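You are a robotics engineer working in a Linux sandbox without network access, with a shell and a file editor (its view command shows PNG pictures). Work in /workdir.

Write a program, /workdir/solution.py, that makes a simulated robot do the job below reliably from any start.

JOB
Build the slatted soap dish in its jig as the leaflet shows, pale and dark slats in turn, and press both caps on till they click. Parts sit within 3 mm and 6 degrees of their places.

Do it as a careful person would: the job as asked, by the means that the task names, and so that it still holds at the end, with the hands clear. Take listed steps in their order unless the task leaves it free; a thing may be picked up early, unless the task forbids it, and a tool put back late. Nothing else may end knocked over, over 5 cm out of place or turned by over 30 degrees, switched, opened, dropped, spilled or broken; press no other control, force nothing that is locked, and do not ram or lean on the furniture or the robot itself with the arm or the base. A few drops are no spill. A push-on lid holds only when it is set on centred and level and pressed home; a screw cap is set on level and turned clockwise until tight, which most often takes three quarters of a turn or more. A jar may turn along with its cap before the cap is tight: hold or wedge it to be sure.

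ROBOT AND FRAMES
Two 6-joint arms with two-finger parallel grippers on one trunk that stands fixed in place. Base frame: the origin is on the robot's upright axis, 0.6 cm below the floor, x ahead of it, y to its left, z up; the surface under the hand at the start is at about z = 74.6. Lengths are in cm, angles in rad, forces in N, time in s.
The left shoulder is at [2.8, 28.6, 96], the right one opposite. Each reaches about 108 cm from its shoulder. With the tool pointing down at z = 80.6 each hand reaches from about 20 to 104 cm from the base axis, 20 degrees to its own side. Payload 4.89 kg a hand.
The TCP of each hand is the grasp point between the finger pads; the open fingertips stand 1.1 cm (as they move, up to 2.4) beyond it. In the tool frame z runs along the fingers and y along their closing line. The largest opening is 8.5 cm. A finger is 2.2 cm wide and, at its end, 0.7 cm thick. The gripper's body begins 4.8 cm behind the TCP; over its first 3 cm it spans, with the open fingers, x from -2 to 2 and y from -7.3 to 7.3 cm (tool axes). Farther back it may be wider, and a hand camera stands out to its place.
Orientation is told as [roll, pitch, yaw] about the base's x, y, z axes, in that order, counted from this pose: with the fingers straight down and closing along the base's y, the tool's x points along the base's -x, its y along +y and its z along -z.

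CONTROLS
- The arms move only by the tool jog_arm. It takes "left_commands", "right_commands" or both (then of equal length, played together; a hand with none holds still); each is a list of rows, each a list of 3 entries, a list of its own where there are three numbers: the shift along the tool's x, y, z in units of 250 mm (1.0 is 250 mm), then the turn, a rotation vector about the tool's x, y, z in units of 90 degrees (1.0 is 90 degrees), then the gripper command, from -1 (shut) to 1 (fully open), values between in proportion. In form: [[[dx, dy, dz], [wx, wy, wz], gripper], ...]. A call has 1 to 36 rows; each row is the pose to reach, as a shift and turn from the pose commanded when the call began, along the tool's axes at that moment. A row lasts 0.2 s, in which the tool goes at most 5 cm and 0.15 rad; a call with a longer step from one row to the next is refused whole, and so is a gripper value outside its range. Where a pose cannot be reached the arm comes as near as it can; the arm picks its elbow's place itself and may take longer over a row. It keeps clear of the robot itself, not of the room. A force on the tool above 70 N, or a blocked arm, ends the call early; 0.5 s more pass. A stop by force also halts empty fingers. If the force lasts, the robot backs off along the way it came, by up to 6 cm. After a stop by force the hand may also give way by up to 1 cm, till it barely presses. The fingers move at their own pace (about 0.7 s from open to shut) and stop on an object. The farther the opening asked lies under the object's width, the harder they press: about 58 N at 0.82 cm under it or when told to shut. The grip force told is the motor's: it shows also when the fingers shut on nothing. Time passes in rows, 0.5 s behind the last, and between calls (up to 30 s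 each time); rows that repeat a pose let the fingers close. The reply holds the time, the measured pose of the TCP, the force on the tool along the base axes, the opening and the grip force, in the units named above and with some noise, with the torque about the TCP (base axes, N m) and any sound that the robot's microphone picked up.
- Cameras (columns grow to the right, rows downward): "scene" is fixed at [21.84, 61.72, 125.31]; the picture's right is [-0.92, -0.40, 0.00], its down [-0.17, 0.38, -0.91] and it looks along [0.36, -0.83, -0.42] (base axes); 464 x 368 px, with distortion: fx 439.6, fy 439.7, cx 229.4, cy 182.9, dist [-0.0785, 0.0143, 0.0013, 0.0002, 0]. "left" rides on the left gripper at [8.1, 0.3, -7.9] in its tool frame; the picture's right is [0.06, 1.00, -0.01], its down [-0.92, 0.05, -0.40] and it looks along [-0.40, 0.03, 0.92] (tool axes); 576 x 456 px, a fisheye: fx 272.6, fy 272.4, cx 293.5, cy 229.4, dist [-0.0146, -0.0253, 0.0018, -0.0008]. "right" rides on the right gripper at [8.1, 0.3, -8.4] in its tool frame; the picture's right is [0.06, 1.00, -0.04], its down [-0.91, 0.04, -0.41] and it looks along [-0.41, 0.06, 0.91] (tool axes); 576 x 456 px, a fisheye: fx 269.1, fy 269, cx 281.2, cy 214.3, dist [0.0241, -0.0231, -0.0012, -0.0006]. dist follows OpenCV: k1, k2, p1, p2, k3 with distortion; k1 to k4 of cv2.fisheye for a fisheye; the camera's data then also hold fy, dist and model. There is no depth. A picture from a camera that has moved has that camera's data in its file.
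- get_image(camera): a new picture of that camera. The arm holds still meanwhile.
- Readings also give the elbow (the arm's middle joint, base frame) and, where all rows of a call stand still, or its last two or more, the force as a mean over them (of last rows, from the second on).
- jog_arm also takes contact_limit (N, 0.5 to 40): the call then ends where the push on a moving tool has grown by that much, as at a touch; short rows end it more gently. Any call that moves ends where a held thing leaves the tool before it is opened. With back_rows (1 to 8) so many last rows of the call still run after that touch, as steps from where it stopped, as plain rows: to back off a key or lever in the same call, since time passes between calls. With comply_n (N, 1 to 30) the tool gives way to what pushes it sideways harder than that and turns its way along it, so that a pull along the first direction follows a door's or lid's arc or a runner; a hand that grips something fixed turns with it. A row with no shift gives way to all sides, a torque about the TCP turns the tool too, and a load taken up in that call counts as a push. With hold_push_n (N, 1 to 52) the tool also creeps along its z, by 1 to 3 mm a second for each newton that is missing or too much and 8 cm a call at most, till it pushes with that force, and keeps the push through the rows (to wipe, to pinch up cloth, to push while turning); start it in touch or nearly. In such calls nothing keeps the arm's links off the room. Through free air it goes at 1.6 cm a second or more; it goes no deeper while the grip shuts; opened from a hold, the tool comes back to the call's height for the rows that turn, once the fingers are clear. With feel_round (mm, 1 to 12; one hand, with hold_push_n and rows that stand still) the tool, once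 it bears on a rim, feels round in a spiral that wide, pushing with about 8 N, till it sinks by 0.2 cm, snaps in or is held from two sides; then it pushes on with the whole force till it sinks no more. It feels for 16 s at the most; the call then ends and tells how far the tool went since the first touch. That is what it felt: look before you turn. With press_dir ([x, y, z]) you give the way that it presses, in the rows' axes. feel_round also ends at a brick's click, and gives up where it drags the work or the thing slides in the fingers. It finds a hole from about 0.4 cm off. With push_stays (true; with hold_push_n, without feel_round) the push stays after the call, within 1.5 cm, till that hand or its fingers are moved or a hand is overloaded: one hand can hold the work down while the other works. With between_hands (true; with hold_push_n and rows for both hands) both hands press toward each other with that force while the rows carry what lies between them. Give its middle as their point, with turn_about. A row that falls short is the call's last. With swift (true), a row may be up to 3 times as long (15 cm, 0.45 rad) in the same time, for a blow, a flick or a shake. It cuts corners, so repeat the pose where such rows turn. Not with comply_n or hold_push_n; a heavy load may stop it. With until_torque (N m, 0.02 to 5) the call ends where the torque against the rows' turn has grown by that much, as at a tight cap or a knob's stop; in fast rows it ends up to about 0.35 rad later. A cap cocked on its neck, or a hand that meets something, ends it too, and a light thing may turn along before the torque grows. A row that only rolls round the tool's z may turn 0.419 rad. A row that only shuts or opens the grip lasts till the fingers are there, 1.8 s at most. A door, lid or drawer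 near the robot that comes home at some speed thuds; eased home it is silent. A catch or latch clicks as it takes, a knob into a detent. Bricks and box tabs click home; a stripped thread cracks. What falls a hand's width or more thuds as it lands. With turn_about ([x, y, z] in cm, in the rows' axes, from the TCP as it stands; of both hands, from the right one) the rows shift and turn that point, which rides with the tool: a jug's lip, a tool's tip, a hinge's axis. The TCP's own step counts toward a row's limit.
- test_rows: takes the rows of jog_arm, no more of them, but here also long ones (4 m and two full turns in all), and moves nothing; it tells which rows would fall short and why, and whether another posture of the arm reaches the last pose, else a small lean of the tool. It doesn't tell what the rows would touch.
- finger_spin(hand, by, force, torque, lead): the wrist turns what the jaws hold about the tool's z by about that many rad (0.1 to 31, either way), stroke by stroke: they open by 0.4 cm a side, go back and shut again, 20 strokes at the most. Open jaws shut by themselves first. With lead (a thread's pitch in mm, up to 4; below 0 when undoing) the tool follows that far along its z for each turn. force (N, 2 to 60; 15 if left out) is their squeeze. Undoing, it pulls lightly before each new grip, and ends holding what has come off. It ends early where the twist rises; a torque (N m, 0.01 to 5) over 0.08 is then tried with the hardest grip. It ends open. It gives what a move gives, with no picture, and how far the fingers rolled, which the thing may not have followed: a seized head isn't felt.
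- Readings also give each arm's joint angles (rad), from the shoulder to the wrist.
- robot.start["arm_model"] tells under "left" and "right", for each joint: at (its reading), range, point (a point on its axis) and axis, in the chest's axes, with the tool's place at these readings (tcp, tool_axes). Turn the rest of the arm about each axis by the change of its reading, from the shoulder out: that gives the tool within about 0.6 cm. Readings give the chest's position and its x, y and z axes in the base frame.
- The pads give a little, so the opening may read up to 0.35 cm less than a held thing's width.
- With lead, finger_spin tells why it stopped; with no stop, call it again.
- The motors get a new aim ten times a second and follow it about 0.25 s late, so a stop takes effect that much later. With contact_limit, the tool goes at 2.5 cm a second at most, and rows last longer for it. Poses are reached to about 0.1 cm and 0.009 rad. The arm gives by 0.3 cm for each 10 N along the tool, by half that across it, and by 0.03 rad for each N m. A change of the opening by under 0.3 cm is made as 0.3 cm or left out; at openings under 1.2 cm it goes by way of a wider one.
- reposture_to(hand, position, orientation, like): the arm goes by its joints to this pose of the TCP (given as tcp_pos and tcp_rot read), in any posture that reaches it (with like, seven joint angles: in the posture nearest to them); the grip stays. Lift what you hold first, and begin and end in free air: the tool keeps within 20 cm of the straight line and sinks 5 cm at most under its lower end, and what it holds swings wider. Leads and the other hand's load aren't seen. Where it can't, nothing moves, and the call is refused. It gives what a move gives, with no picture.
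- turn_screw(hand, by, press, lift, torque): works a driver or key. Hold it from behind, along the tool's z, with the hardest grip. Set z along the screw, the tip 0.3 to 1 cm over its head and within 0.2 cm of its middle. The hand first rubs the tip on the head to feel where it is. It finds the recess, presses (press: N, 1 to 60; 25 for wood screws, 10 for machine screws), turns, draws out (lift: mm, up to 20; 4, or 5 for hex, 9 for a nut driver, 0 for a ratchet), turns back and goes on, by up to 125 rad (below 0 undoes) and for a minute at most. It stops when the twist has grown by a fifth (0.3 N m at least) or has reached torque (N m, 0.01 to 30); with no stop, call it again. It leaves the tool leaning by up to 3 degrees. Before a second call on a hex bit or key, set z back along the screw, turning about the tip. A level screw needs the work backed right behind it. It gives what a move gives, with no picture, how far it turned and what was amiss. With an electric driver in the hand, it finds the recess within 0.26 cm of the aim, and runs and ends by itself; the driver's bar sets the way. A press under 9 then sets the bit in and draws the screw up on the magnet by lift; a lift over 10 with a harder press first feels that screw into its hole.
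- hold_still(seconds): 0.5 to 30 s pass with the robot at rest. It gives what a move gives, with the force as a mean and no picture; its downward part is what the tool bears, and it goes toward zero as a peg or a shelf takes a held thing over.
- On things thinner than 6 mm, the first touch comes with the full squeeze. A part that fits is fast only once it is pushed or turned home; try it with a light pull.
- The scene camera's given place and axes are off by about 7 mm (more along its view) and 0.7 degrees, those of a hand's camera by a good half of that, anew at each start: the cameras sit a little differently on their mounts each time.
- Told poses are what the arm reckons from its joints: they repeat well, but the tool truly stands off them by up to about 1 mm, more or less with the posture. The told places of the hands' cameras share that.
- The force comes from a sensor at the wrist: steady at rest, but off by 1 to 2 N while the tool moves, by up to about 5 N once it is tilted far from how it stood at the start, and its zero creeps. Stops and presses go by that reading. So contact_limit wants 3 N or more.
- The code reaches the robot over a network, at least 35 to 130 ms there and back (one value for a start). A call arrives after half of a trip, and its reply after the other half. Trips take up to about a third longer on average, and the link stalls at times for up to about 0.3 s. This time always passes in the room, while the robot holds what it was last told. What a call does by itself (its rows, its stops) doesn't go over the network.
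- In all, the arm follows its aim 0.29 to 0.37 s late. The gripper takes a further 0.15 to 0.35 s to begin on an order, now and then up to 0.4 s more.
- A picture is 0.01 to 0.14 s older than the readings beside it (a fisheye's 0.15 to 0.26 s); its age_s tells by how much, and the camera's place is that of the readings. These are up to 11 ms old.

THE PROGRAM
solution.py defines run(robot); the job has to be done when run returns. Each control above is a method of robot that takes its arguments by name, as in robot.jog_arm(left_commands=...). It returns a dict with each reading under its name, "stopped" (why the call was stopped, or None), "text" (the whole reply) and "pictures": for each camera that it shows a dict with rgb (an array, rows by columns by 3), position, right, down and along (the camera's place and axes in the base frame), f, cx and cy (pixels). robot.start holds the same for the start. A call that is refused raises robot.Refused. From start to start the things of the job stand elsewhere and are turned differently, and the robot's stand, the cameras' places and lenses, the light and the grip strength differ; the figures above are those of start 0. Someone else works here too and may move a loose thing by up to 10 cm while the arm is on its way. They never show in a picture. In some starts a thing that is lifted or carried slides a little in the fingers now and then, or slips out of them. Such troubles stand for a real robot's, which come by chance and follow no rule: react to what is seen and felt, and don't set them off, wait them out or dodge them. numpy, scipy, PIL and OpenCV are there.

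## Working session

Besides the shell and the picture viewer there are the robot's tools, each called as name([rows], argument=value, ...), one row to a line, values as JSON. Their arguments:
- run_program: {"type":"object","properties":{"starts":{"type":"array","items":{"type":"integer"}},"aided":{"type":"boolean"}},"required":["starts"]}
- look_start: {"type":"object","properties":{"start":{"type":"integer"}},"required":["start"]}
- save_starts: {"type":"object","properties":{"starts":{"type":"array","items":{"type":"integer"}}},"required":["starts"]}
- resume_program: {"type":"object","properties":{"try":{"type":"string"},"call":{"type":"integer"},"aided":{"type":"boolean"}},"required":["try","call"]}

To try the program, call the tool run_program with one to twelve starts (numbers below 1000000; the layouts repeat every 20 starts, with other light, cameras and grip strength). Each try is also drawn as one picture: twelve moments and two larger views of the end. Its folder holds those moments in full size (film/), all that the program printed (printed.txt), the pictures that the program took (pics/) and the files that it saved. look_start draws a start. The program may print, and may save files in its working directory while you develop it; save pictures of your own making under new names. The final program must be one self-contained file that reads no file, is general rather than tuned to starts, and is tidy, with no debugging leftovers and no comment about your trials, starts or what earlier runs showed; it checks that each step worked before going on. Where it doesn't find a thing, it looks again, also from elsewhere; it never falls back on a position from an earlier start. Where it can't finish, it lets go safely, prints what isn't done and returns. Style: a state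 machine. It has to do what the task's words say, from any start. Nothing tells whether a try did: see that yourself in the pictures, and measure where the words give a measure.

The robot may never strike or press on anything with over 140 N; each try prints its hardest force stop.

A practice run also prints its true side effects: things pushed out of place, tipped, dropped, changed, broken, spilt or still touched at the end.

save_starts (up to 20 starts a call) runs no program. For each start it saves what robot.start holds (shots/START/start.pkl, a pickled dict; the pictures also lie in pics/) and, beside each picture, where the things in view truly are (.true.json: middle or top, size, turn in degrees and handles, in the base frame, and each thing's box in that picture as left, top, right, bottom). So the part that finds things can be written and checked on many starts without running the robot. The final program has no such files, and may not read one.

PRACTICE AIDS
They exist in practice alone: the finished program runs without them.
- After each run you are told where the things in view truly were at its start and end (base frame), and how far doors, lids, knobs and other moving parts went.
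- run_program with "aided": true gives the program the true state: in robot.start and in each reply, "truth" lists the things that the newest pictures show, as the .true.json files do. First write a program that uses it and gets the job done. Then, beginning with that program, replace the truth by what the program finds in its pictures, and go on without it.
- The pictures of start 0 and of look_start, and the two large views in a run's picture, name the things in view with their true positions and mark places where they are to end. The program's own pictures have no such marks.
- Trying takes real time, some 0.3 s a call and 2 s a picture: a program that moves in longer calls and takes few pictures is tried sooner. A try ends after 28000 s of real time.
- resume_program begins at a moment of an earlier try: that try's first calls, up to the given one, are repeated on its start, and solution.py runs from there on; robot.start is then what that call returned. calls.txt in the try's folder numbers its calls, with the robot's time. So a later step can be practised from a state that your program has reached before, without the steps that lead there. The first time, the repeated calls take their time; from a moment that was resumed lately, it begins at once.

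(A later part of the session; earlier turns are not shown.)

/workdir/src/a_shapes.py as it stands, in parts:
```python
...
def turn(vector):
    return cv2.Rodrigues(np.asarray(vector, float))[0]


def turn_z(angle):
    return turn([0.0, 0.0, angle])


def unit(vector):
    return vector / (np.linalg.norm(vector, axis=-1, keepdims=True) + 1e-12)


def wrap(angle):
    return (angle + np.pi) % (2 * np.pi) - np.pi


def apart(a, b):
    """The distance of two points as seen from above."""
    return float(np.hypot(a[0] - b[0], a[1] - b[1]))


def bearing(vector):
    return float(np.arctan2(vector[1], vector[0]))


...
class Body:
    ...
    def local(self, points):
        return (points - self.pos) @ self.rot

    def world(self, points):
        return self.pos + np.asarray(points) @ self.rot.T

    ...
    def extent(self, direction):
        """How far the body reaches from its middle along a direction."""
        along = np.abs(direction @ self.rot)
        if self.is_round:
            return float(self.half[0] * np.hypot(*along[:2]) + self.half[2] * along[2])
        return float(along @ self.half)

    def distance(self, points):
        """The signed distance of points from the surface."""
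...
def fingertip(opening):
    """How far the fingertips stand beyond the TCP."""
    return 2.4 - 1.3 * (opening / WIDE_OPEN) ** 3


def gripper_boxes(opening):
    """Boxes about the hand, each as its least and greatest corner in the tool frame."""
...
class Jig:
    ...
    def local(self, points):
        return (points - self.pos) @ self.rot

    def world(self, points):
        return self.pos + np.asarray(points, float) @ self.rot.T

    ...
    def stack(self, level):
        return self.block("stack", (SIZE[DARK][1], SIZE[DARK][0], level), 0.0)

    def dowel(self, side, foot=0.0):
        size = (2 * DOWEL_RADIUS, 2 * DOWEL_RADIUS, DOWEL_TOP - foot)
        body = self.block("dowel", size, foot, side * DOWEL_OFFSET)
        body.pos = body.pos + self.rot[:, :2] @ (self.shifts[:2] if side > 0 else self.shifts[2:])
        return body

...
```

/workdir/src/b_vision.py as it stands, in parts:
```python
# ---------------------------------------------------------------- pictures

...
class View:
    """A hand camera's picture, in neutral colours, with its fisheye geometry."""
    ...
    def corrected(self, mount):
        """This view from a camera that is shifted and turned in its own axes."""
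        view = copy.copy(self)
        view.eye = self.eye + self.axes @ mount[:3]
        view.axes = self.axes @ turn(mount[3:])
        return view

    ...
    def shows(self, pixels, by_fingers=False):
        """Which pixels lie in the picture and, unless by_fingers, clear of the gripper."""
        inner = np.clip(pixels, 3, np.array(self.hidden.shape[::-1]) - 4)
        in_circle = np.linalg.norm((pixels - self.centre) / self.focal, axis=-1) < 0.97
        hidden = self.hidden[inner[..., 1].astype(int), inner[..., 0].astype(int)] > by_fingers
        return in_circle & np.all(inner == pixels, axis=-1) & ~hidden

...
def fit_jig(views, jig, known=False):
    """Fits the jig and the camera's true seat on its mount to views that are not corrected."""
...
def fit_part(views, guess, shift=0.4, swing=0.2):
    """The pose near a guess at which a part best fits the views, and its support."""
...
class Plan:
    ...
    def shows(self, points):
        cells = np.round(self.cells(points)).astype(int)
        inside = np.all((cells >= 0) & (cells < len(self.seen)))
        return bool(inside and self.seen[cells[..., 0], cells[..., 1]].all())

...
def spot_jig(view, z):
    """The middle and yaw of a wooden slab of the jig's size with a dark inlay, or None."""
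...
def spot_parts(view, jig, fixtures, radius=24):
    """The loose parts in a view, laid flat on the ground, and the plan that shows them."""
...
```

```bash
cd /workdir; cat > src/c_motion.py <<'E'


# ---------------------------------------------------------------- the hands

DOWN = np.diag([-1.0, 1.0, -1.0])       # the tool's axes with the fingers straight down
CAMERA = np.array([8.1, 0.0, -8.0])     # about where a hand's camera sits
PARKED = {"left": (40.0, 47.0, 105.0), "right": (42.0, -49.0, 105.0)}


class Setback(Exception):
    """A step did not go as planned."""


@dataclass(frozen=True, eq=False)
class Pose:
    """A pose of the tool: fingers down, leant about x and y, then turned by yaw."""
    pos: np.ndarray
    yaw: float = 0.0
    lean: tuple = (0.0, 0.0)

    @classmethod
    def of(cls, pos, rot, near_yaw):
        up = (rot @ DOWN)[2]
        lean = unit(np.cross(up, UP)) * np.arccos(np.clip(up[2], -1, 1))
        yaw = bearing((rot @ DOWN @ turn(-lean))[:, 0])
        return cls(pos, near_yaw + wrap(yaw - near_yaw), tuple(lean[:2]))

    @property
    def rot(self):
        return turn_z(self.yaw) @ turn([*self.lean, 0.0]) @ DOWN

    def shifted(self, by):
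        return replace(self, pos=self.pos + by)

    def at(self, z):
        return self.shifted((z - self.pos[2]) * UP)

    def carried(self, held):
        """Where a body is that is given in the tool's frame."""
        return replace(held, pos=self.pos + self.rot @ held.pos, rot=self.rot @ held.rot)

    def holding(self, body):
        """A body in the tool's frame."""
        return replace(body, pos=(body.pos - self.pos) @ self.rot, rot=self.rot.T @ body.rot)

    def path_to(self, goal, step):
        start, end = (np.array([*pose.pos, pose.yaw, *pose.lean]) for pose in (self, goal))
        change = end - start
        swing = abs(change[3]) + np.linalg.norm(change[4:])
        count = int(max(np.linalg.norm(change[:3]) / step, swing / 0.14)) + 1
        return [Pose(q[:3], q[3], tuple(q[4:])) for q in np.linspace(start, end, count + 1)[1:]]


class Hand:
    """An arm with its gripper and camera.  aim is the commanded pose, pose the measured one."""

    def __init__(self, robot, name):
        self.robot, self.name = robot, name
        self.mount = None
        self.clicked = False
        self.grip = WIDE_OPEN
        self.aim = Pose(np.zeros(3))
        self.read(robot.start)
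        self.aim = self.pose

        model = robot.start["arm_model"][name]
        point, axis = np.array(model["point"]), np.array(model["axis"])
        self.shoulder = point[0] + robot.start["chest position"]
        self.offset = (point[6] - point[0]) @ axis[1]
        self.span = np.linalg.norm(np.cross(np.diff(point[2:5], axis=0), axis[1]), axis=1).sum()
        self.wrist_link = abs((point[6] - point[5]) @ axis[5])
        self.tool_length = abs((model["tcp"] - point[5]) @ axis[6])

    def reaches(self, pose):
        fingers = pose.rot[:, 2]
        wrist = pose.pos - self.tool_length * fingers - self.shoulder
        out = np.hypot(wrist[0], wrist[1])
        if out < 30:
            return False
        pan = bearing(wrist) - np.arcsin(self.offset / out)
        sideways = turn_z(pan)[:, 1]
        forearm_end = wrist - self.offset * sideways - self.wrist_link * unit(np.cross(fingers, sideways))
        return np.linalg.norm(forearm_end) < 0.985 * self.span and abs(pose.yaw - pan) < 2.75

    def read(self, reply):
        rot = Rotation.from_euler("xyz", reply[f"{self.name}_tcp_rot"]).as_matrix() @ DOWN
        self.pose = Pose.of(np.array(reply[f"{self.name}_tcp_pos"], float), rot, self.aim.yaw)
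        self.opening = reply[f"{self.name}_opening"]
        self.push = reply[f"{self.name}_wrist_force"][2]
        self.clicked |= any(sound in str(reply.get("heard")) for sound in ("snap", "click"))

    def jog(self, poses, **options):
        """Plays poses as the rows of one call.  Returns why it was stopped, or None."""
        axes = self.aim.rot
        rows = [[((pose.pos - self.aim.pos) @ axes / 25).tolist(),
                 (Rotation.from_matrix(axes.T @ pose.rot).as_rotvec() * 2 / np.pi).tolist(),
                 float(2 * self.grip / WIDE_OPEN - 1)] for pose in poses]
        reply = self.robot.jog_arm(**{f"{self.name}_commands": rows}, **options)
        self.read(reply)
        self.aim = poses[-1]
        if np.abs(self.pose.rot - self.aim.rot).max() > 0.025:
            self.aim = self.pose
        elif reply["stopped"] or "hold_push_n" in options:
            self.aim = replace(self.aim, pos=self.pose.pos)
        return reply["stopped"]

    def move(self, *poses, step=4.5):
        """Goes through poses in free air and comes to rest at the last."""
        for _ in range(3):
            rows = []
            for start, goal in zip((self.aim, *poses), poses):
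                rows += [*start.path_to(goal, step), goal]
            rows.append(poses[-1])
            for first in range(0, len(rows), 20):
                stopped = self.jog(rows[first:first + 20])
                if stopped:
                    raise Setback(stopped)
            if np.linalg.norm(self.pose.pos - poses[-1].pos) < 0.5 and self.aim is poses[-1]:
                return
            self.aim, poses = self.pose, poses[-1:]
        raise Setback(f"the {self.name} hand does not get to its pose")

    def align(self, pose):
        """A short move that also takes up what the tool stands off its aim."""
        self.aim = replace(self.aim, pos=self.pose.pos)
        self.move(pose, step=1.5)

    def lower(self, z, step, limit=4):
        """Goes straight down to a height.  Returns whether it touched something before."""
        return bool(self.jog(self.aim.path_to(self.aim.at(z), step), contact_limit=limit))

    def set_fingers(self, opening):
        self.grip = opening
        self.jog([self.aim] * 3)

    def picture(self):
        picture = self.robot.get_image(camera=self.name)["pictures"][self.name]
        return View(picture, self.pose.pos, self.pose.rot, self.opening)

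    def look(self):
        return self.picture().corrected(self.mount)
E
cat > src/d_plan.py <<'E'


# ---------------------------------------------------------------- planning

TIP_GAP = 0.08          # between the fingertips and what a part lies on
HEEL, TOE = -0.6, 0.85  # the most that the tool may pitch toward and away from its camera


@functools.lru_cache(maxsize=None)
def gripper_cloud(opening):
    """Points on the hand in the tool's frame, and how far each is to stay from things."""
    points, margins = [], []
    for number, (low, high) in enumerate(gripper_boxes(opening)):
        spacing, margin = (0.4, 0.06) if number < 4 else (1.1, 0.5)
        x, y = (np.linspace(low[k], high[k], int((high[k] - low[k]) / spacing) + 2) for k in (0, 1))
        face = itertools.product(x, y, high[2:])
        sides = itertools.product(x[[0, len(x) // 2, -1]], y[[0, len(y) // 2, -1]],
                                  np.linspace(low[2], high[2], 3, endpoint=False))
        points += [*face, *sides]
        margins += [margin] * (len(points) - len(margins))
    return np.array(points), np.array(margins)


def clearance(pose, opening, obstacles):
    """How much room the hand has to spare in a pose."""
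    points, margins = gripper_cloud(round(opening, 1))
    points = pose.pos + points @ pose.rot.T
    return min((float(np.min(body.distance(points) - margins)) for body in obstacles), default=9.0)


def elbow_room(part, obstacles):
    """For a few points along a part, how far off the nearest obstacle is."""
    points = part.world(np.outer([-1, -0.5, 0, 0.5, 1], [part.half[0] - part.half[1], 0, 0]))
    return np.min([body.distance(points) for body in obstacles], axis=0)


@dataclass(eq=False)
class Grasp:
    """A way to take a part.  If it cannot be threaded from that hold, it is to be set down
    with the tool at the lean given as release."""
    cost: float
    hand: Hand
    part: Body
    pose: Pose
    width: float
    opening: float
    release: tuple
    direct: bool


@dataclass(eq=False)
class Shove:
    """A push with the shut fingers, from a pose by a shift."""
    cost: float
    hand: Hand
    part: Body
    pose: Pose
    shift: np.ndarray


def holds_on_round(part):
    """Yields (cost, frame, lean, slide, righted lean or None) for a bead or a cap.  The tool
    leans in the frame, and the fingertips' middle is slid along its x."""
    axis = part.rot[:, 2]
    if abs(axis[2]) < 0.5:      # on its side: pitch the tool till the top is up
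        for top in (1,) if part.kind == CAP else (1, -1):
            yield 4.0, turn_z(bearing(-top * axis)), (0, HEEL), 0.3, (0, TOE)
            yield 4.3, turn_z(bearing(top * axis)), (0, TOE), -0.3, (0, HEEL)
        return
    for frame in map(turn_z, np.radians(np.arange(0, 360, 15))):
        if axis[2] < 0:         # upside down: lay it on its side first
            yield 6.0, frame, (0, HEEL), 0.0, (0, TOE)
            continue
        for slide in (0.0, 0.55, -0.55):
            yield abs(slide), frame, (0, 0), slide, None
        for pitch in (-0.3, 0.3, -0.55, 0.55):
            yield 2 * abs(pitch), frame, (0, pitch), -pitch, None


def holds_on_slat(part):
    """The same for a slat."""
    along = part.rot[:, 0]
    for end in (1, -1):
        if part.tilt > 1.2:     # on its edge: roll the tool till it topples
            for slide, roll in itertools.product((0.0, 3.0, -3.0), (0.6, -0.6)):
                yield 4.0 + 0.1 * abs(slide), turn_z(bearing(end * along)), (0, 0), slide, (roll, 0)
            continue
        for slide, roll, pitch in itertools.product((0, 0.7, -0.7, 2, -2, 3.2, -3.2, 4.4, -4.4),
                                                    (0, 0.12, -0.12, 0.25, -0.25),
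                                                    (0, -0.2, 0.2, -0.4, 0.4)):
            cost = 0.6 * abs(slide) + 6 * abs(roll) + 3 * abs(pitch)
            yield cost, part.rot * [end, end, 1], (roll, pitch), slide, None


class Bench:
    """What is known of the jig, the stack on it and the loose parts, and plans among them."""

    def __init__(self, jig, builder):
        self.jig, self.builder = jig, builder
        self.level = BASE_TOP
        self.parts = []
        self.mishaps = []       # places where an attempt came to nothing

    @property
    def travel_z(self):
        return self.jig.height(DOWEL_TOP) + 5.0

    @property
    def thread_yaw(self):
        return self.jig.yaw + np.pi / 2

    def tower(self, level=None):
        top = (level or self.level) + SIZE[BEAD][2]
        return [self.jig.stack(top), self.jig.dowel(1), self.jig.dowel(-1)]

    def fixtures(self, level=None):
        return [self.jig.frame(), self.jig.leaflet(), *self.tower(level)]

    def obstacles(self, part, level=None):
        """What a hand at a part has to keep off; with a level, only what stays until then."""
        bodies = self.fixtures(level)
        if part.pos[2] - part.extent(UP) < self.jig.height(-0.3):
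            bodies.append(self.jig.board())
        if level is None:
            bodies += [other for other in self.parts if other is not part
                       and other.distance(part.pos) < part.half[0] + 8]
        return [body for body in bodies if body.distance(part.pos) < 25]

    def take_in(self, view, middle):
        """Brings the list of loose parts up to date with what a view shows."""
        found, plan = spot_parts(view, self.jig, self.tower(), middle)
        known = []
        for part in self.parts:
            twins = [other for other in found if other.is_round == part.is_round
                     and apart(other.pos, part.pos) < (1.0 if part.is_round else 1.6)]
            if not plan.shows(part.corners()) or any(alike(part, twin) for twin in twins):
                known.append(part)
                found = [other for other in found if other not in twins]
        for part in found:
            doubled = any(not other.is_round and other.distance(part.pos) < 0.3 for other in known)
            if part.is_round or not doubled:
                known.append(part)
        self.parts = known

    def forget(self, part):
        self.parts = [other for other in self.parts if other is not part]

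    def can_visit(self, hand, pose):
        return hand.reaches(pose) and hand.reaches(pose.at(self.travel_z))

    def viewpoint(self, hand, eye, yaw):
        """A pose with the camera at eye, or as near as may be and looking toward what is below."""
        out = unit((eye - hand.shoulder) * [1, 1, 0])
        height = eye[2] - self.jig.pos[2]
        turns = [(0, Pose(eye, bearing(out) + wrap(yaw - bearing(out))))]
        turns += [(back, Pose(eye, bearing(out), (0, min(0, 0.2 - np.arctan(back / height)))))
                  for back in range(0, 28, 2)]
        for back, pose in turns:
            pose = pose.shifted(-back * out - pose.rot @ CAMERA)
            pose = pose.at(max(pose.pos[2], self.travel_z))
            if hand.reaches(pose) and clearance(pose, WIDE_OPEN, [self.jig.leaflet()]) > 0.5:
                return pose
        return None

    def plan_grasp(self, hand, part, level=None):
        """The cheapest way for a hand to take a part, or None."""
        obstacles, best = self.obstacles(part, level), None
        holds = holds_on_round(part) if part.is_round else holds_on_slat(part)
        for cost, frame, lean, slide, righted in sorted(holds, key=lambda hold: hold[0]):
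            direct = hand is self.builder and not righted and not any(lean) and abs(slide) < 1
            cost += 0 if direct else 3
            if best and cost > best.cost:
                continue
            leant = turn([*lean, 0.0])
            rot = frame @ leant @ DOWN
            pose = Pose.of(part.pos, rot, bearing(part.pos - hand.shoulder))
            cost += 0.08 * abs(pose.yaw - self.thread_yaw) if direct else 0.08 * abs(pose.yaw)
            width, depth = 2 * part.extent(frame[:, 1]), part.extent(frame[:, 2])
            for spare, lift in itertools.product((0.9, 0.5), (0.0, 0.35)):
                opening = width + spare
                corner = np.abs(leant[2, :2]) @ (1.1, opening / 2 + 0.72)
                low = -depth if part.is_round or not righted else 0.0
                tips = frame @ [slide, 0.0, low + TIP_GAP + corner + lift]
                trial = pose.shifted(tips - fingertip(width) * rot[:, 2])
                if lift and any(lean) or not self.can_visit(hand, trial):
                    continue
                room = clearance(trial, opening, obstacles)
                total = cost + (0.9 - spare) + 4 * lift + 4 * max(0.0, 0.5 - room)
                if room > 0 and (best is None or total < best.cost):
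                    release = righted or (lean[0] / 2, lean[1])
                    best = Grasp(total, hand, part, trial, width, opening, release, direct)
                if room > 0.5:
                    break
        return best

    def plan_shove(self, hand, part):
        """The push that leaves a part with the most room about it, or None."""
        obstacles, fixed, best = self.obstacles(part), self.obstacles(part, self.level), None
        count = 12 if part.is_round else 4
        floor = part.pos[2] - part.extent(UP)
        for k, swivel, lean in itertools.product(range(count), np.arange(4) * np.pi / 2,
                                                 ((0, 0), (0, -0.5), (0, 0.5))):
            heading = bearing(part.rot[:, 0]) + 2 * np.pi * k / count
            way = turn_z(heading)[:, 0]
            moved = replace(part, pos=part.pos + 3.5 * way)
            pan = bearing(part.pos - hand.shoulder)
            pose = Pose(part.pos, pan + wrap(heading + swivel - pan), lean)
            tips = part.pos - way * (part.extent(way) + 1.6)
            tips[2] = floor + 0.25 + 1.1 * abs(np.sin(lean[1]))
            pose = replace(pose, pos=tips - fingertip(0) * pose.rot[:, 2])
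            stops = [pose.shifted(length * way) for length in (0, 2, 4)]
            cost = 14 - np.minimum(elbow_room(moved, obstacles), 4).mean() + 0.1 * abs(pose.yaw)
            cost += abs(lean[1]) + 0.1 * apart(moved.pos, self.builder.shoulder)
            if (best and cost > best.cost or elbow_room(moved, fixed).min() < part.half[1] - 0.2
                    or not all(self.can_visit(hand, stop) for stop in stops)):
                continue
            if clearance(pose, 0, obstacles) > 0 and all(clearance(s, 0, fixed) > 0 for s in stops):
                best = Shove(cost, hand, part, pose, 4 * way)
        return best

    def plan_rest(self, hand, held, lean):
        """The pose in which a hand lays what it holds on a free spot of the board, or None."""
        obstacles, options = self.fixtures() + self.parts, []
        for x, y in itertools.product(np.arange(-12, 12.1, 2), np.arange(-34, 34.1, 2)):
            spot = self.jig.world([x, y, 0.0])
            if any(apart(spot, place) < 4 for place in self.mishaps):
                continue
            for swivel in (0.0, 0.8, -0.8, 1.6, -1.6):
                cost = apart(spot, hand.pose.pos) + 0.3 * np.hypot(x, y) + 5 * abs(swivel)
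                options.append((cost, spot, hand.aim.yaw + swivel))
        board = self.jig.board()
        for _, spot, yaw in sorted(options, key=lambda option: option[0]):
            pose = Pose(spot, yaw, lean)
            part = pose.carried(held)
            pose = pose.shifted(spot + part.extent(UP) * UP - part.pos)
            part = pose.carried(held)
            beyond = Pose(spot + 3 * unit(spot - self.builder.shoulder)).at(self.travel_z)
            if (np.all(np.abs(board.local(part.corners())[:, :2]) < board.half[:2] - 1)
                    and elbow_room(part, obstacles).min() > 3.6
                    and elbow_room(part, self.tower()).min() > 8.5
                    and self.builder.reaches(beyond) and self.can_visit(hand, pose)
                    and clearance(pose, 3.5, obstacles) > 0.3):
                return pose
        return None

    def cheapest(self, planner, hands, parts):
        plans = [planner(hand, part) for part in parts for hand in hands]
        return min(filter(None, plans), key=self.price, default=None)

    def price(self, plan):
        pos = plan.part.pos
        mishaps = sum(apart(pos, place) < 2 for place in self.mishaps)
        return plan.cost + 3 * mishaps + 0.02 * apart(pos, self.jig.pos) + 2 * (plan.hand is not self.builder)

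    def in_the_way(self, part):
        """Whether a part lies on the jig, or could not be taken once the stack is tall."""
        frame = self.jig.frame()
        room = elbow_room(part, [frame]).min()
        if room > 8:
            return False
        on_jig = part.pos[2] > self.jig.height(1.1) and room < 1.5
        return on_jig or not self.plan_grasp(self.builder, part, DOWEL_TOP - SIZE[BEAD][2])

    def next_move(self, hands, kind):
        """The grasp or shove that leads on toward a part of a kind, or None."""
        wanted = [part for part in self.parts if part.kind == kind]
        urgent = [part for part in self.parts if self.in_the_way(part)
                  and sum(apart(part.pos, place) < 2 for place in self.mishaps) < 3]
        for parts in (urgent, wanted):
            neighbours = [other for other in self.parts if other not in parts
                          and any(elbow_room(other, [part]).min() < 3 for part in parts)]
            move = self.cheapest(self.plan_grasp, hands, parts)
            if move is None or self.price(move) > 16:
                move = (self.cheapest(self.plan_grasp, hands, neighbours)
                        or self.cheapest(self.plan_shove, hands, parts) or move)
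            if move:
                return move
        return None
E
cat > src/e_job.py <<'E'


# ---------------------------------------------------------------- the job

TABLE_Z = 74.6          # as the task tells it; only the first looks rest on it
MOST_SETBACKS = 14      # for one step of the leaflet
MOST_PRESS = 58.0

# Places of the TCP from which the jig is sought.
LOOKOUTS = [(62, -18, 105), (62, 12, 105), (62, -45, 105), (45, -18, 105), (80, -25, 103)]

# Calibration poses: the TCP from the middle between the dowels' tips, yaw and lean.
CALIBRATION = [((0, 4, 3.2), -1.57, (0, 0)), ((0, -4, 3.2), 0, (0, 0)),
               ((-2, 5, 7), 0, (-0.45, 0)), ((-2, -5, 7), 0, (0.45, 0)), ((0, 0, 7), 2.5, (0, 0)),
               ((0, -4, 3.2), 1.57, (0, 0)), ((0, 4, 3.2), 1.57, (0, 0))]

# Places in the jig's frame that are looked at for parts, with the tool's yaw: first the board,
# then the jig's far side and the table about the board.
SEARCHES = [[(-8, 0, 0), (-8, 27, 0), (8, 27, 0), (8, 0, 0), (8, -27, 0), (-8, -27, 0)],
            [(2, -8, 1.57), (2, 8, -1.57), (8, 40, 0), (-12, 40, 0), (-22, 15, 0), (-22, -15, 0),
             (-12, -42, 0), (8, -42, 0)]]


class State(Enum):
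    FIND_JIG = auto()
    CALIBRATE = auto()
    SEARCH = auto()
    CHOOSE = auto()
    INSPECT = auto()
    SHOVE = auto()
    GRASP = auto()
    SET_DOWN = auto()
    AIM = auto()
    THREAD = auto()
    SEAT = auto()
    PRESS = auto()
    CHECK = auto()
    RECOVER = auto()
    FINISH = auto()
    END = auto()


class Job:
    """The state machine.  Each state is the method of its name and returns the next state."""

    def __init__(self, robot):
        self.robot = robot
        self.right, self.left = Hand(robot, "right"), Hand(robot, "left")
        self.hand = self.right      # the hand at work; the other one is parked
        self.bench = None
        self.jig_views = []
        self.step = 0               # of the leaflet
        self.plan = None            # the grasp or shove under way
        self.held = None            # the part in the fingers, in the tool's frame
        self.setbacks = self.searches = self.moves = 0
        self.faults = []

    def run(self):
        state = State.FIND_JIG
        while state is not State.END:
            try:
                state = getattr(self, state.name.lower())()
            except (Setback, self.robot.Refused) as trouble:
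                print(f"step {self.step + 1}, {state.name}: {trouble}")
                self.setbacks += 1
                state = State.RECOVER if self.bench and self.setbacks < MOST_SETBACKS else State.FINISH

    # ------------------------------------------------------------ helpers

    @property
    def jig(self):
        return self.bench.jig

    @property
    def kind(self):
        return LEAFLET[self.step][0]

    def place(self, step):
        """The part of a step of the leaflet where it is to end."""
        kind, side = LEAFLET[step]
        level = BASE_TOP + sum(SIZE[k][2] for k, s in LEAFLET[:step - (side < 0)] if s >= 0)
        ends = [self.jig.dowel(side or end).pos for end in (1, -1)]
        yaw = self.bench.thread_yaw if side else bearing(ends[0] - ends[1])
        pos = [*np.mean(ends, axis=0)[:2], self.jig.height(level + SIZE[kind][2] / 2)]
        return self.jig.part(kind, pos, turn_z(yaw))

    def rise(self):
        if self.hand.aim.pos[2] < self.bench.travel_z - 0.3:
            self.hand.move(self.hand.aim.at(self.bench.travel_z), step=3.0)

    def travel(self, pose):
        """Goes to a pose by way of a height that clears the dowels."""
        hand, z = self.hand, self.bench.travel_z
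        corners = [end.at(z) for end in (hand.aim, pose) if end.pos[2] < z - 0.3]
        hand.move(*corners, pose, step=3.0 if self.held else 4.5)

    def park(self, hand):
        parked = Pose(np.array(PARKED[hand.name]))
        if np.linalg.norm(hand.aim.pos - parked.pos) > 1:
            hand.move(parked)

    def work_with(self, hand):
        if hand is not self.hand:
            self.rise()
            self.park(self.hand)
            self.hand = hand
        hand.grip = WIDE_OPEN
        if hand.mount is None:
            self.calibrate_helper()

    def calibrate_helper(self):
        """Calibrates the left hand's camera on the jig, which is known by now."""
        hand, views = self.hand, []
        out = unit((self.jig.pos - hand.shoulder) * [1, 1, 0])
        for aside, height in ((9, 26), (-9, 26), (0, 22)):
            eye = self.jig.pos - 8 * out + aside * np.cross(UP, out) + height * UP
            poses = (self.bench.viewpoint(hand, eye - back * out, bearing(out)) for back in (0, 8, 16))
            pose = next(filter(None, poses), None)
            if pose:
                self.travel(pose)
                views.append(hand.picture())
        _, mount, support = fit_jig(views, self.jig, known=True)
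        hand.mount = mount if support > 0.5 else np.zeros(6)

    def look_from(self, eye, yaw):
        pose = self.bench.viewpoint(self.hand, eye, yaw)
        if pose is None:
            return None
        self.travel(pose)
        return self.hand.look()

    def check_hold(self):
        if self.hand.opening < self.plan.width - 0.45:
            raise Setback(f"the {self.plan.part.kind} is not in the fingers")

    def let_go(self, opening):
        self.hand.set_fingers(opening)
        self.held = None
        self.rise()

    def touch_top(self, part, aside=0.0):
        """Sets the shut fingers on a part in its place.  Returns how much too high it is."""
        hand = self.hand
        top = Pose(part.world([aside, 0.0, part.half[2] + fingertip(0)]), self.bench.thread_yaw)
        hand.grip = 0.0
        self.travel(top.at(self.bench.travel_z))
        hand.set_fingers(0.0)
        hand.align(top.at(self.bench.travel_z - 0.7))
        if not hand.lower(top.pos[2] + 0.7, 0.4):
            hand.lower(top.pos[2] - 1.0, 0.15)
        return hand.pose.pos[2] - top.pos[2]

    # ------------------------------------------------------------ states

    def find_jig(self):
        hand = self.hand
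        self.park(self.left)
        for lookout in LOOKOUTS:
            hand.move(Pose(np.array(lookout, float), 0.0, (0.0, -0.15)))
            views = [hand.picture()]
            top = TABLE_Z + BOARD_SIZE[2] + JIG_SIZE[2]
            found = spot_jig(views[0], top)
            if found is None:
                continue
            bench = Bench(found, hand)
            for eye in ((-12, -14, 32), (-12, 14, 32), (-5, 0, 28)):
                pose = bench.viewpoint(hand, found.world(eye), found.yaw)
                if pose:
                    hand.move(pose)
                    views.append(hand.picture())
            guesses = [spot_jig(views[-1], top + rise) for rise in (-1.5, -0.3, 0.9)]
            fits = [fit_jig(views, guess) for guess in guesses if guess]
            jig, _, support = max(fits, key=lambda fit: fit[2], default=(None, None, 0.0))
            if support > 0.55:
                self.bench, self.jig_views = Bench(jig, hand), views
                return State.CALIBRATE
        self.faults.append("the jig was not found")
        return State.FINISH

    def calibrate(self):
        hand, jig, views = self.hand, self.jig, list(self.jig_views)
        for offset, yaw, lean in CALIBRATION:
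            pose = Pose(jig.world(offset) + DOWEL_TOP * jig.scale * UP, jig.yaw + yaw, lean)
            if hand.reaches(pose):
                hand.move(pose)
                views.append(hand.picture())
        jig, mount, support = fit_jig(views, jig)
        if support < 0.55:
            raise Setback("the pictures of the jig do not agree")
        self.bench.jig, hand.mount = jig, mount
        print(f"jig at {jig.pos.round(2)}, scale {jig.scale:.3f}")
        return State.SEARCH

    def search(self):
        if self.searches == 2 * len(SEARCHES):
            self.faults.append(f"no {self.kind} was found that could be taken")
            return State.FINISH
        self.work_with(self.right)
        for x, y, yaw in SEARCHES[self.searches % len(SEARCHES)]:
            view = self.look_from(self.jig.world([x - 3, y, 29]), self.jig.yaw + yaw)
            if view:
                self.bench.take_in(view, self.jig.world([x, y, 0]))
        self.searches += 1
        return State.CHOOSE

    def choose(self):
        self.moves += 1
        if self.moves > 3 * MOST_SETBACKS:
            return State.FINISH
        self.plan = self.bench.next_move((self.right, self.left), self.kind)
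        return State.INSPECT if self.plan else State.SEARCH

    def inspect(self):
        """Measures the chosen part and its neighbours from two sides, and plans anew."""
        bench, chosen = self.bench, self.plan.part
        self.work_with(self.plan.hand)
        x, y, _ = self.jig.local(chosen.pos)
        away = self.jig.rot @ unit(np.array([x, y - np.clip(y, -4, 4), 0.0]))
        middle = np.array([*chosen.pos[:2], bench.travel_z - CAMERA[2]])
        if apart(chosen.pos, self.jig.pos) < 14:
            middle, aside = middle + 3 * away, np.cross(UP, away)
        else:
            forward, aside = turn_z(self.plan.pose.yaw).T[:2]
            middle = middle - 7 * forward
        eyes = sorted((middle + 6 * aside, middle - 6 * aside), key=lambda e: apart(e, self.hand.pose.pos))
        views = [self.look_from(eye, self.plan.pose.yaw) for eye in eyes]
        bench.mishaps.append(chosen.pos)
        if None in views:
            raise Setback(f"the {chosen.kind} cannot be looked at")
        bench.forget(chosen)
        bench.take_in(views[-1], chosen.pos)
        measured = []
        for part in [part for part in bench.parts if part.distance(chosen.pos) < chosen.half[0] + 4]:
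            fitted = measure_part(views, part, self.jig, bench.level)
            if fitted or apart(part.pos, chosen.pos) < 1.5:
                bench.forget(part)
            if fitted:
                measured.append(fitted)
        bench.parts += measured
        self.plan = bench.next_move((self.right, self.left), self.kind)
        if self.plan is None or self.plan.part not in measured or self.plan.hand is not self.hand:
            return State.CHOOSE
        return State.GRASP if isinstance(self.plan, Grasp) else State.SHOVE

    def shove(self):
        hand, start = self.hand, self.plan.pose
        hand.grip = 0.0
        self.travel(start.at(self.bench.travel_z))
        hand.set_fingers(0.0)
        hand.move(start.shifted(3 * UP))
        if hand.lower(start.pos[2], 0.3) and hand.pose.pos[2] > start.pos[2] + 0.4:
            raise Setback("the fingers came down on something")
        hand.jog(hand.aim.path_to(hand.aim.shifted(self.plan.shift), 0.3), contact_limit=8)
        hand.move(hand.aim.shifted(-0.1 * self.plan.shift))
        self.rise()
        self.plan.part.pos = self.plan.part.pos + (hand.pose.pos - start.pos) * [1, 1, 0]
        return State.INSPECT

    def grasp(self):
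        hand, grasp = self.hand, self.plan
        hand.grip = grasp.opening
        self.travel(grasp.pose.at(self.bench.travel_z))
        hand.move(grasp.pose.shifted(4 * UP))
        part, support = fit_part([hand.look()], grasp.part, (0.15, 0.15, 0.01), 0.005)
        if support < 0.3:
            raise Setback(f"the {part.kind} is no longer where it was")
        pose = grasp.pose.shifted(part.pos - grasp.part.pos)
        hand.align(pose.shifted(1.8 * UP))
        hand.align(pose.shifted(1.5 * UP))
        if hand.lower(pose.pos[2] - 0.3, 0.15):
            if hand.pose.pos[2] > pose.pos[2] + 0.35:
                raise Setback("the fingers came down on something")
            hand.move(hand.aim.shifted(TIP_GAP * UP))
        self.held = hand.pose.holding(part)
        self.held.pos[1] = 0.0
        hand.set_fingers(0.0)
        self.check_hold()
        if hand.opening > grasp.width + 0.3:
            self.let_go(grasp.opening)
            raise Setback(f"the fingers hold more than the {part.kind}")
        self.bench.forget(grasp.part)
        return State.AIM if grasp.direct and part.kind == self.kind else State.SET_DOWN

    def set_down(self):
        hand, held = self.hand, self.held
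        pose = self.bench.plan_rest(hand, held, self.plan.release)
        if pose is None:
            pose = self.plan.pose
        self.travel(pose.shifted(3 * UP))
        self.check_hold()
        hand.lower(pose.pos[2] - 0.5, 0.25, 3)
        self.bench.parts.append(lying(pose.carried(held), self.jig))
        self.let_go(self.plan.width + 1.2)
        return State.CHOOSE

    def aim(self):
        """Brings the part over its place and measures how it lies in the fingers."""
        hand, place = self.hand, self.place(self.step)
        self.travel(Pose(place.pos, self.bench.thread_yaw).at(self.bench.travel_z))
        self.check_hold()
        part = measure_held(hand.look(), hand.pose.carried(self.held))
        if part is None:
            return State.SET_DOWN
        self.held = hand.pose.holding(part)
        return State.THREAD

    def thread(self):
        hand, held, place = self.hand, self.held, self.place(self.step)
        rot = place.rot @ squared(held).rot.T
        tip = np.array([*place.pos[:2], self.jig.height(DOWEL_TOP) + place.half[2]])
        entry = Pose.of(tip - rot @ held.pos, rot, self.bench.thread_yaw)
        hand.clicked = False
        hand.align(entry.shifted(0.9 * UP))
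        hand.align(entry.shifted(0.4 * UP))
        if hand.lower(entry.pos[2] - 0.9, 0.12, 3) and hand.pose.pos[2] > entry.pos[2] - 0.58:
            self.check_hold()
            hand.jog([hand.aim] * 3, hold_push_n=6, feel_round=4)
        self.check_hold()
        if hand.pose.pos[2] > entry.pos[2] - 0.45:
            raise Setback(f"the {self.kind} did not go on")
        return State.SEAT

    def seat(self):
        """Slides the part down as far as the dowel lets the palm go, and lets go of it."""
        hand, place = self.hand, self.place(self.step)
        above = hand.pose.carried(self.held).pos[2] - place.pos[2]
        if self.kind != CAP:
            hand.lower(hand.aim.pos[2] - above - 0.4, 0.35)
        above = hand.pose.carried(self.held).pos[2] - place.pos[2]
        felt_home = abs(above) < 0.3 and hand.opening > self.plan.width - 0.45
        self.let_go(self.plan.width + 1.0)
        return State.CHECK if self.kind == BEAD or self.kind != CAP and felt_home else State.PRESS

    def press(self):
        """Presses a cap on till it clicks, or nudges a slat down that may have stuck."""
        hand, place = self.hand, self.place(self.step)
        unloaded = hand.push
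        above = self.touch_top(place)
        while -0.35 < above < 8:
            enough = 15.0 if hand.clicked or self.kind != CAP else MOST_PRESS
            if hand.push - unloaded > enough or hand.jog([hand.aim.shifted(-0.15 * UP)] * 2):
                break
            above = hand.pose.pos[2] - fingertip(0) - place.pos[2] - place.half[2]
        self.rise()
        if above > 0.35:
            self.faults.append(f"the {self.kind} of step {self.step + 1} does not go down")
            return State.FINISH
        if above < -0.35:
            raise Setback(f"the {self.kind} is not in its place")
        if self.kind == CAP and not hand.clicked:
            self.faults.append(f"the cap of step {self.step + 1} was not heard to click")
        return State.CHECK

    def check(self):
        """Looks whether the part is in its place, and goes on to the next step if it is."""
        place = self.place(self.step)
        self.hand.grip = WIDE_OPEN
        side = LEAFLET[self.step][1]
        for x, y in ((-9, 4 * side - 3), (-13, 6 * side + 3)):
            view = self.look_from(self.jig.world([x, y, 23]), self.bench.thread_yaw - 0.8)
            if view and shows_part(view, place):
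                break
        else:
            raise Setback(f"the {self.kind} is not seen in its place")
        print(f"step {self.step + 1}: {self.kind} in place")
        if side == 0:
            self.bench.level += SIZE[BEAD][2] + SIZE[self.kind][2]
        self.step += 1
        self.setbacks = self.searches = self.moves = 0
        self.bench.mishaps.clear()
        return State.CHOOSE if self.step < len(LEAFLET) else State.FINISH

    def recover(self):
        """Gets clear after a setback and finds out where to go on."""
        hand = self.hand
        if self.right.mount is None:
            self.rise()
            return State.FIND_JIG
        if self.held and hand.opening > self.plan.width - 0.45:
            self.rise()
            threading = self.plan.direct and self.held.kind == self.kind and self.setbacks % 2
            return State.AIM if threading else State.SET_DOWN
        if self.held:
            self.let_go(self.plan.width + 1.0)
        self.rise()
        self.searches = 0
        return State.SEARCH

    def finish(self):
        try:
            if self.held:
                self.set_down()
            if self.bench:
                self.rise()
            self.hand.grip = WIDE_OPEN
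            self.park(self.hand)
        except (Setback, self.robot.Refused) as trouble:
            self.faults.append(f"the hand could not be drawn clear: {trouble}")
        if self.step < len(LEAFLET):
            self.faults.append("still to go on: " + ", ".join(kind for kind, _ in LEAFLET[self.step:]))
        print("Not done: " + "; ".join(self.faults) if self.faults else "The soap dish is built.")
        return State.END


def run(robot):
    Job(robot).run()
E
```

```text
(no output)
```

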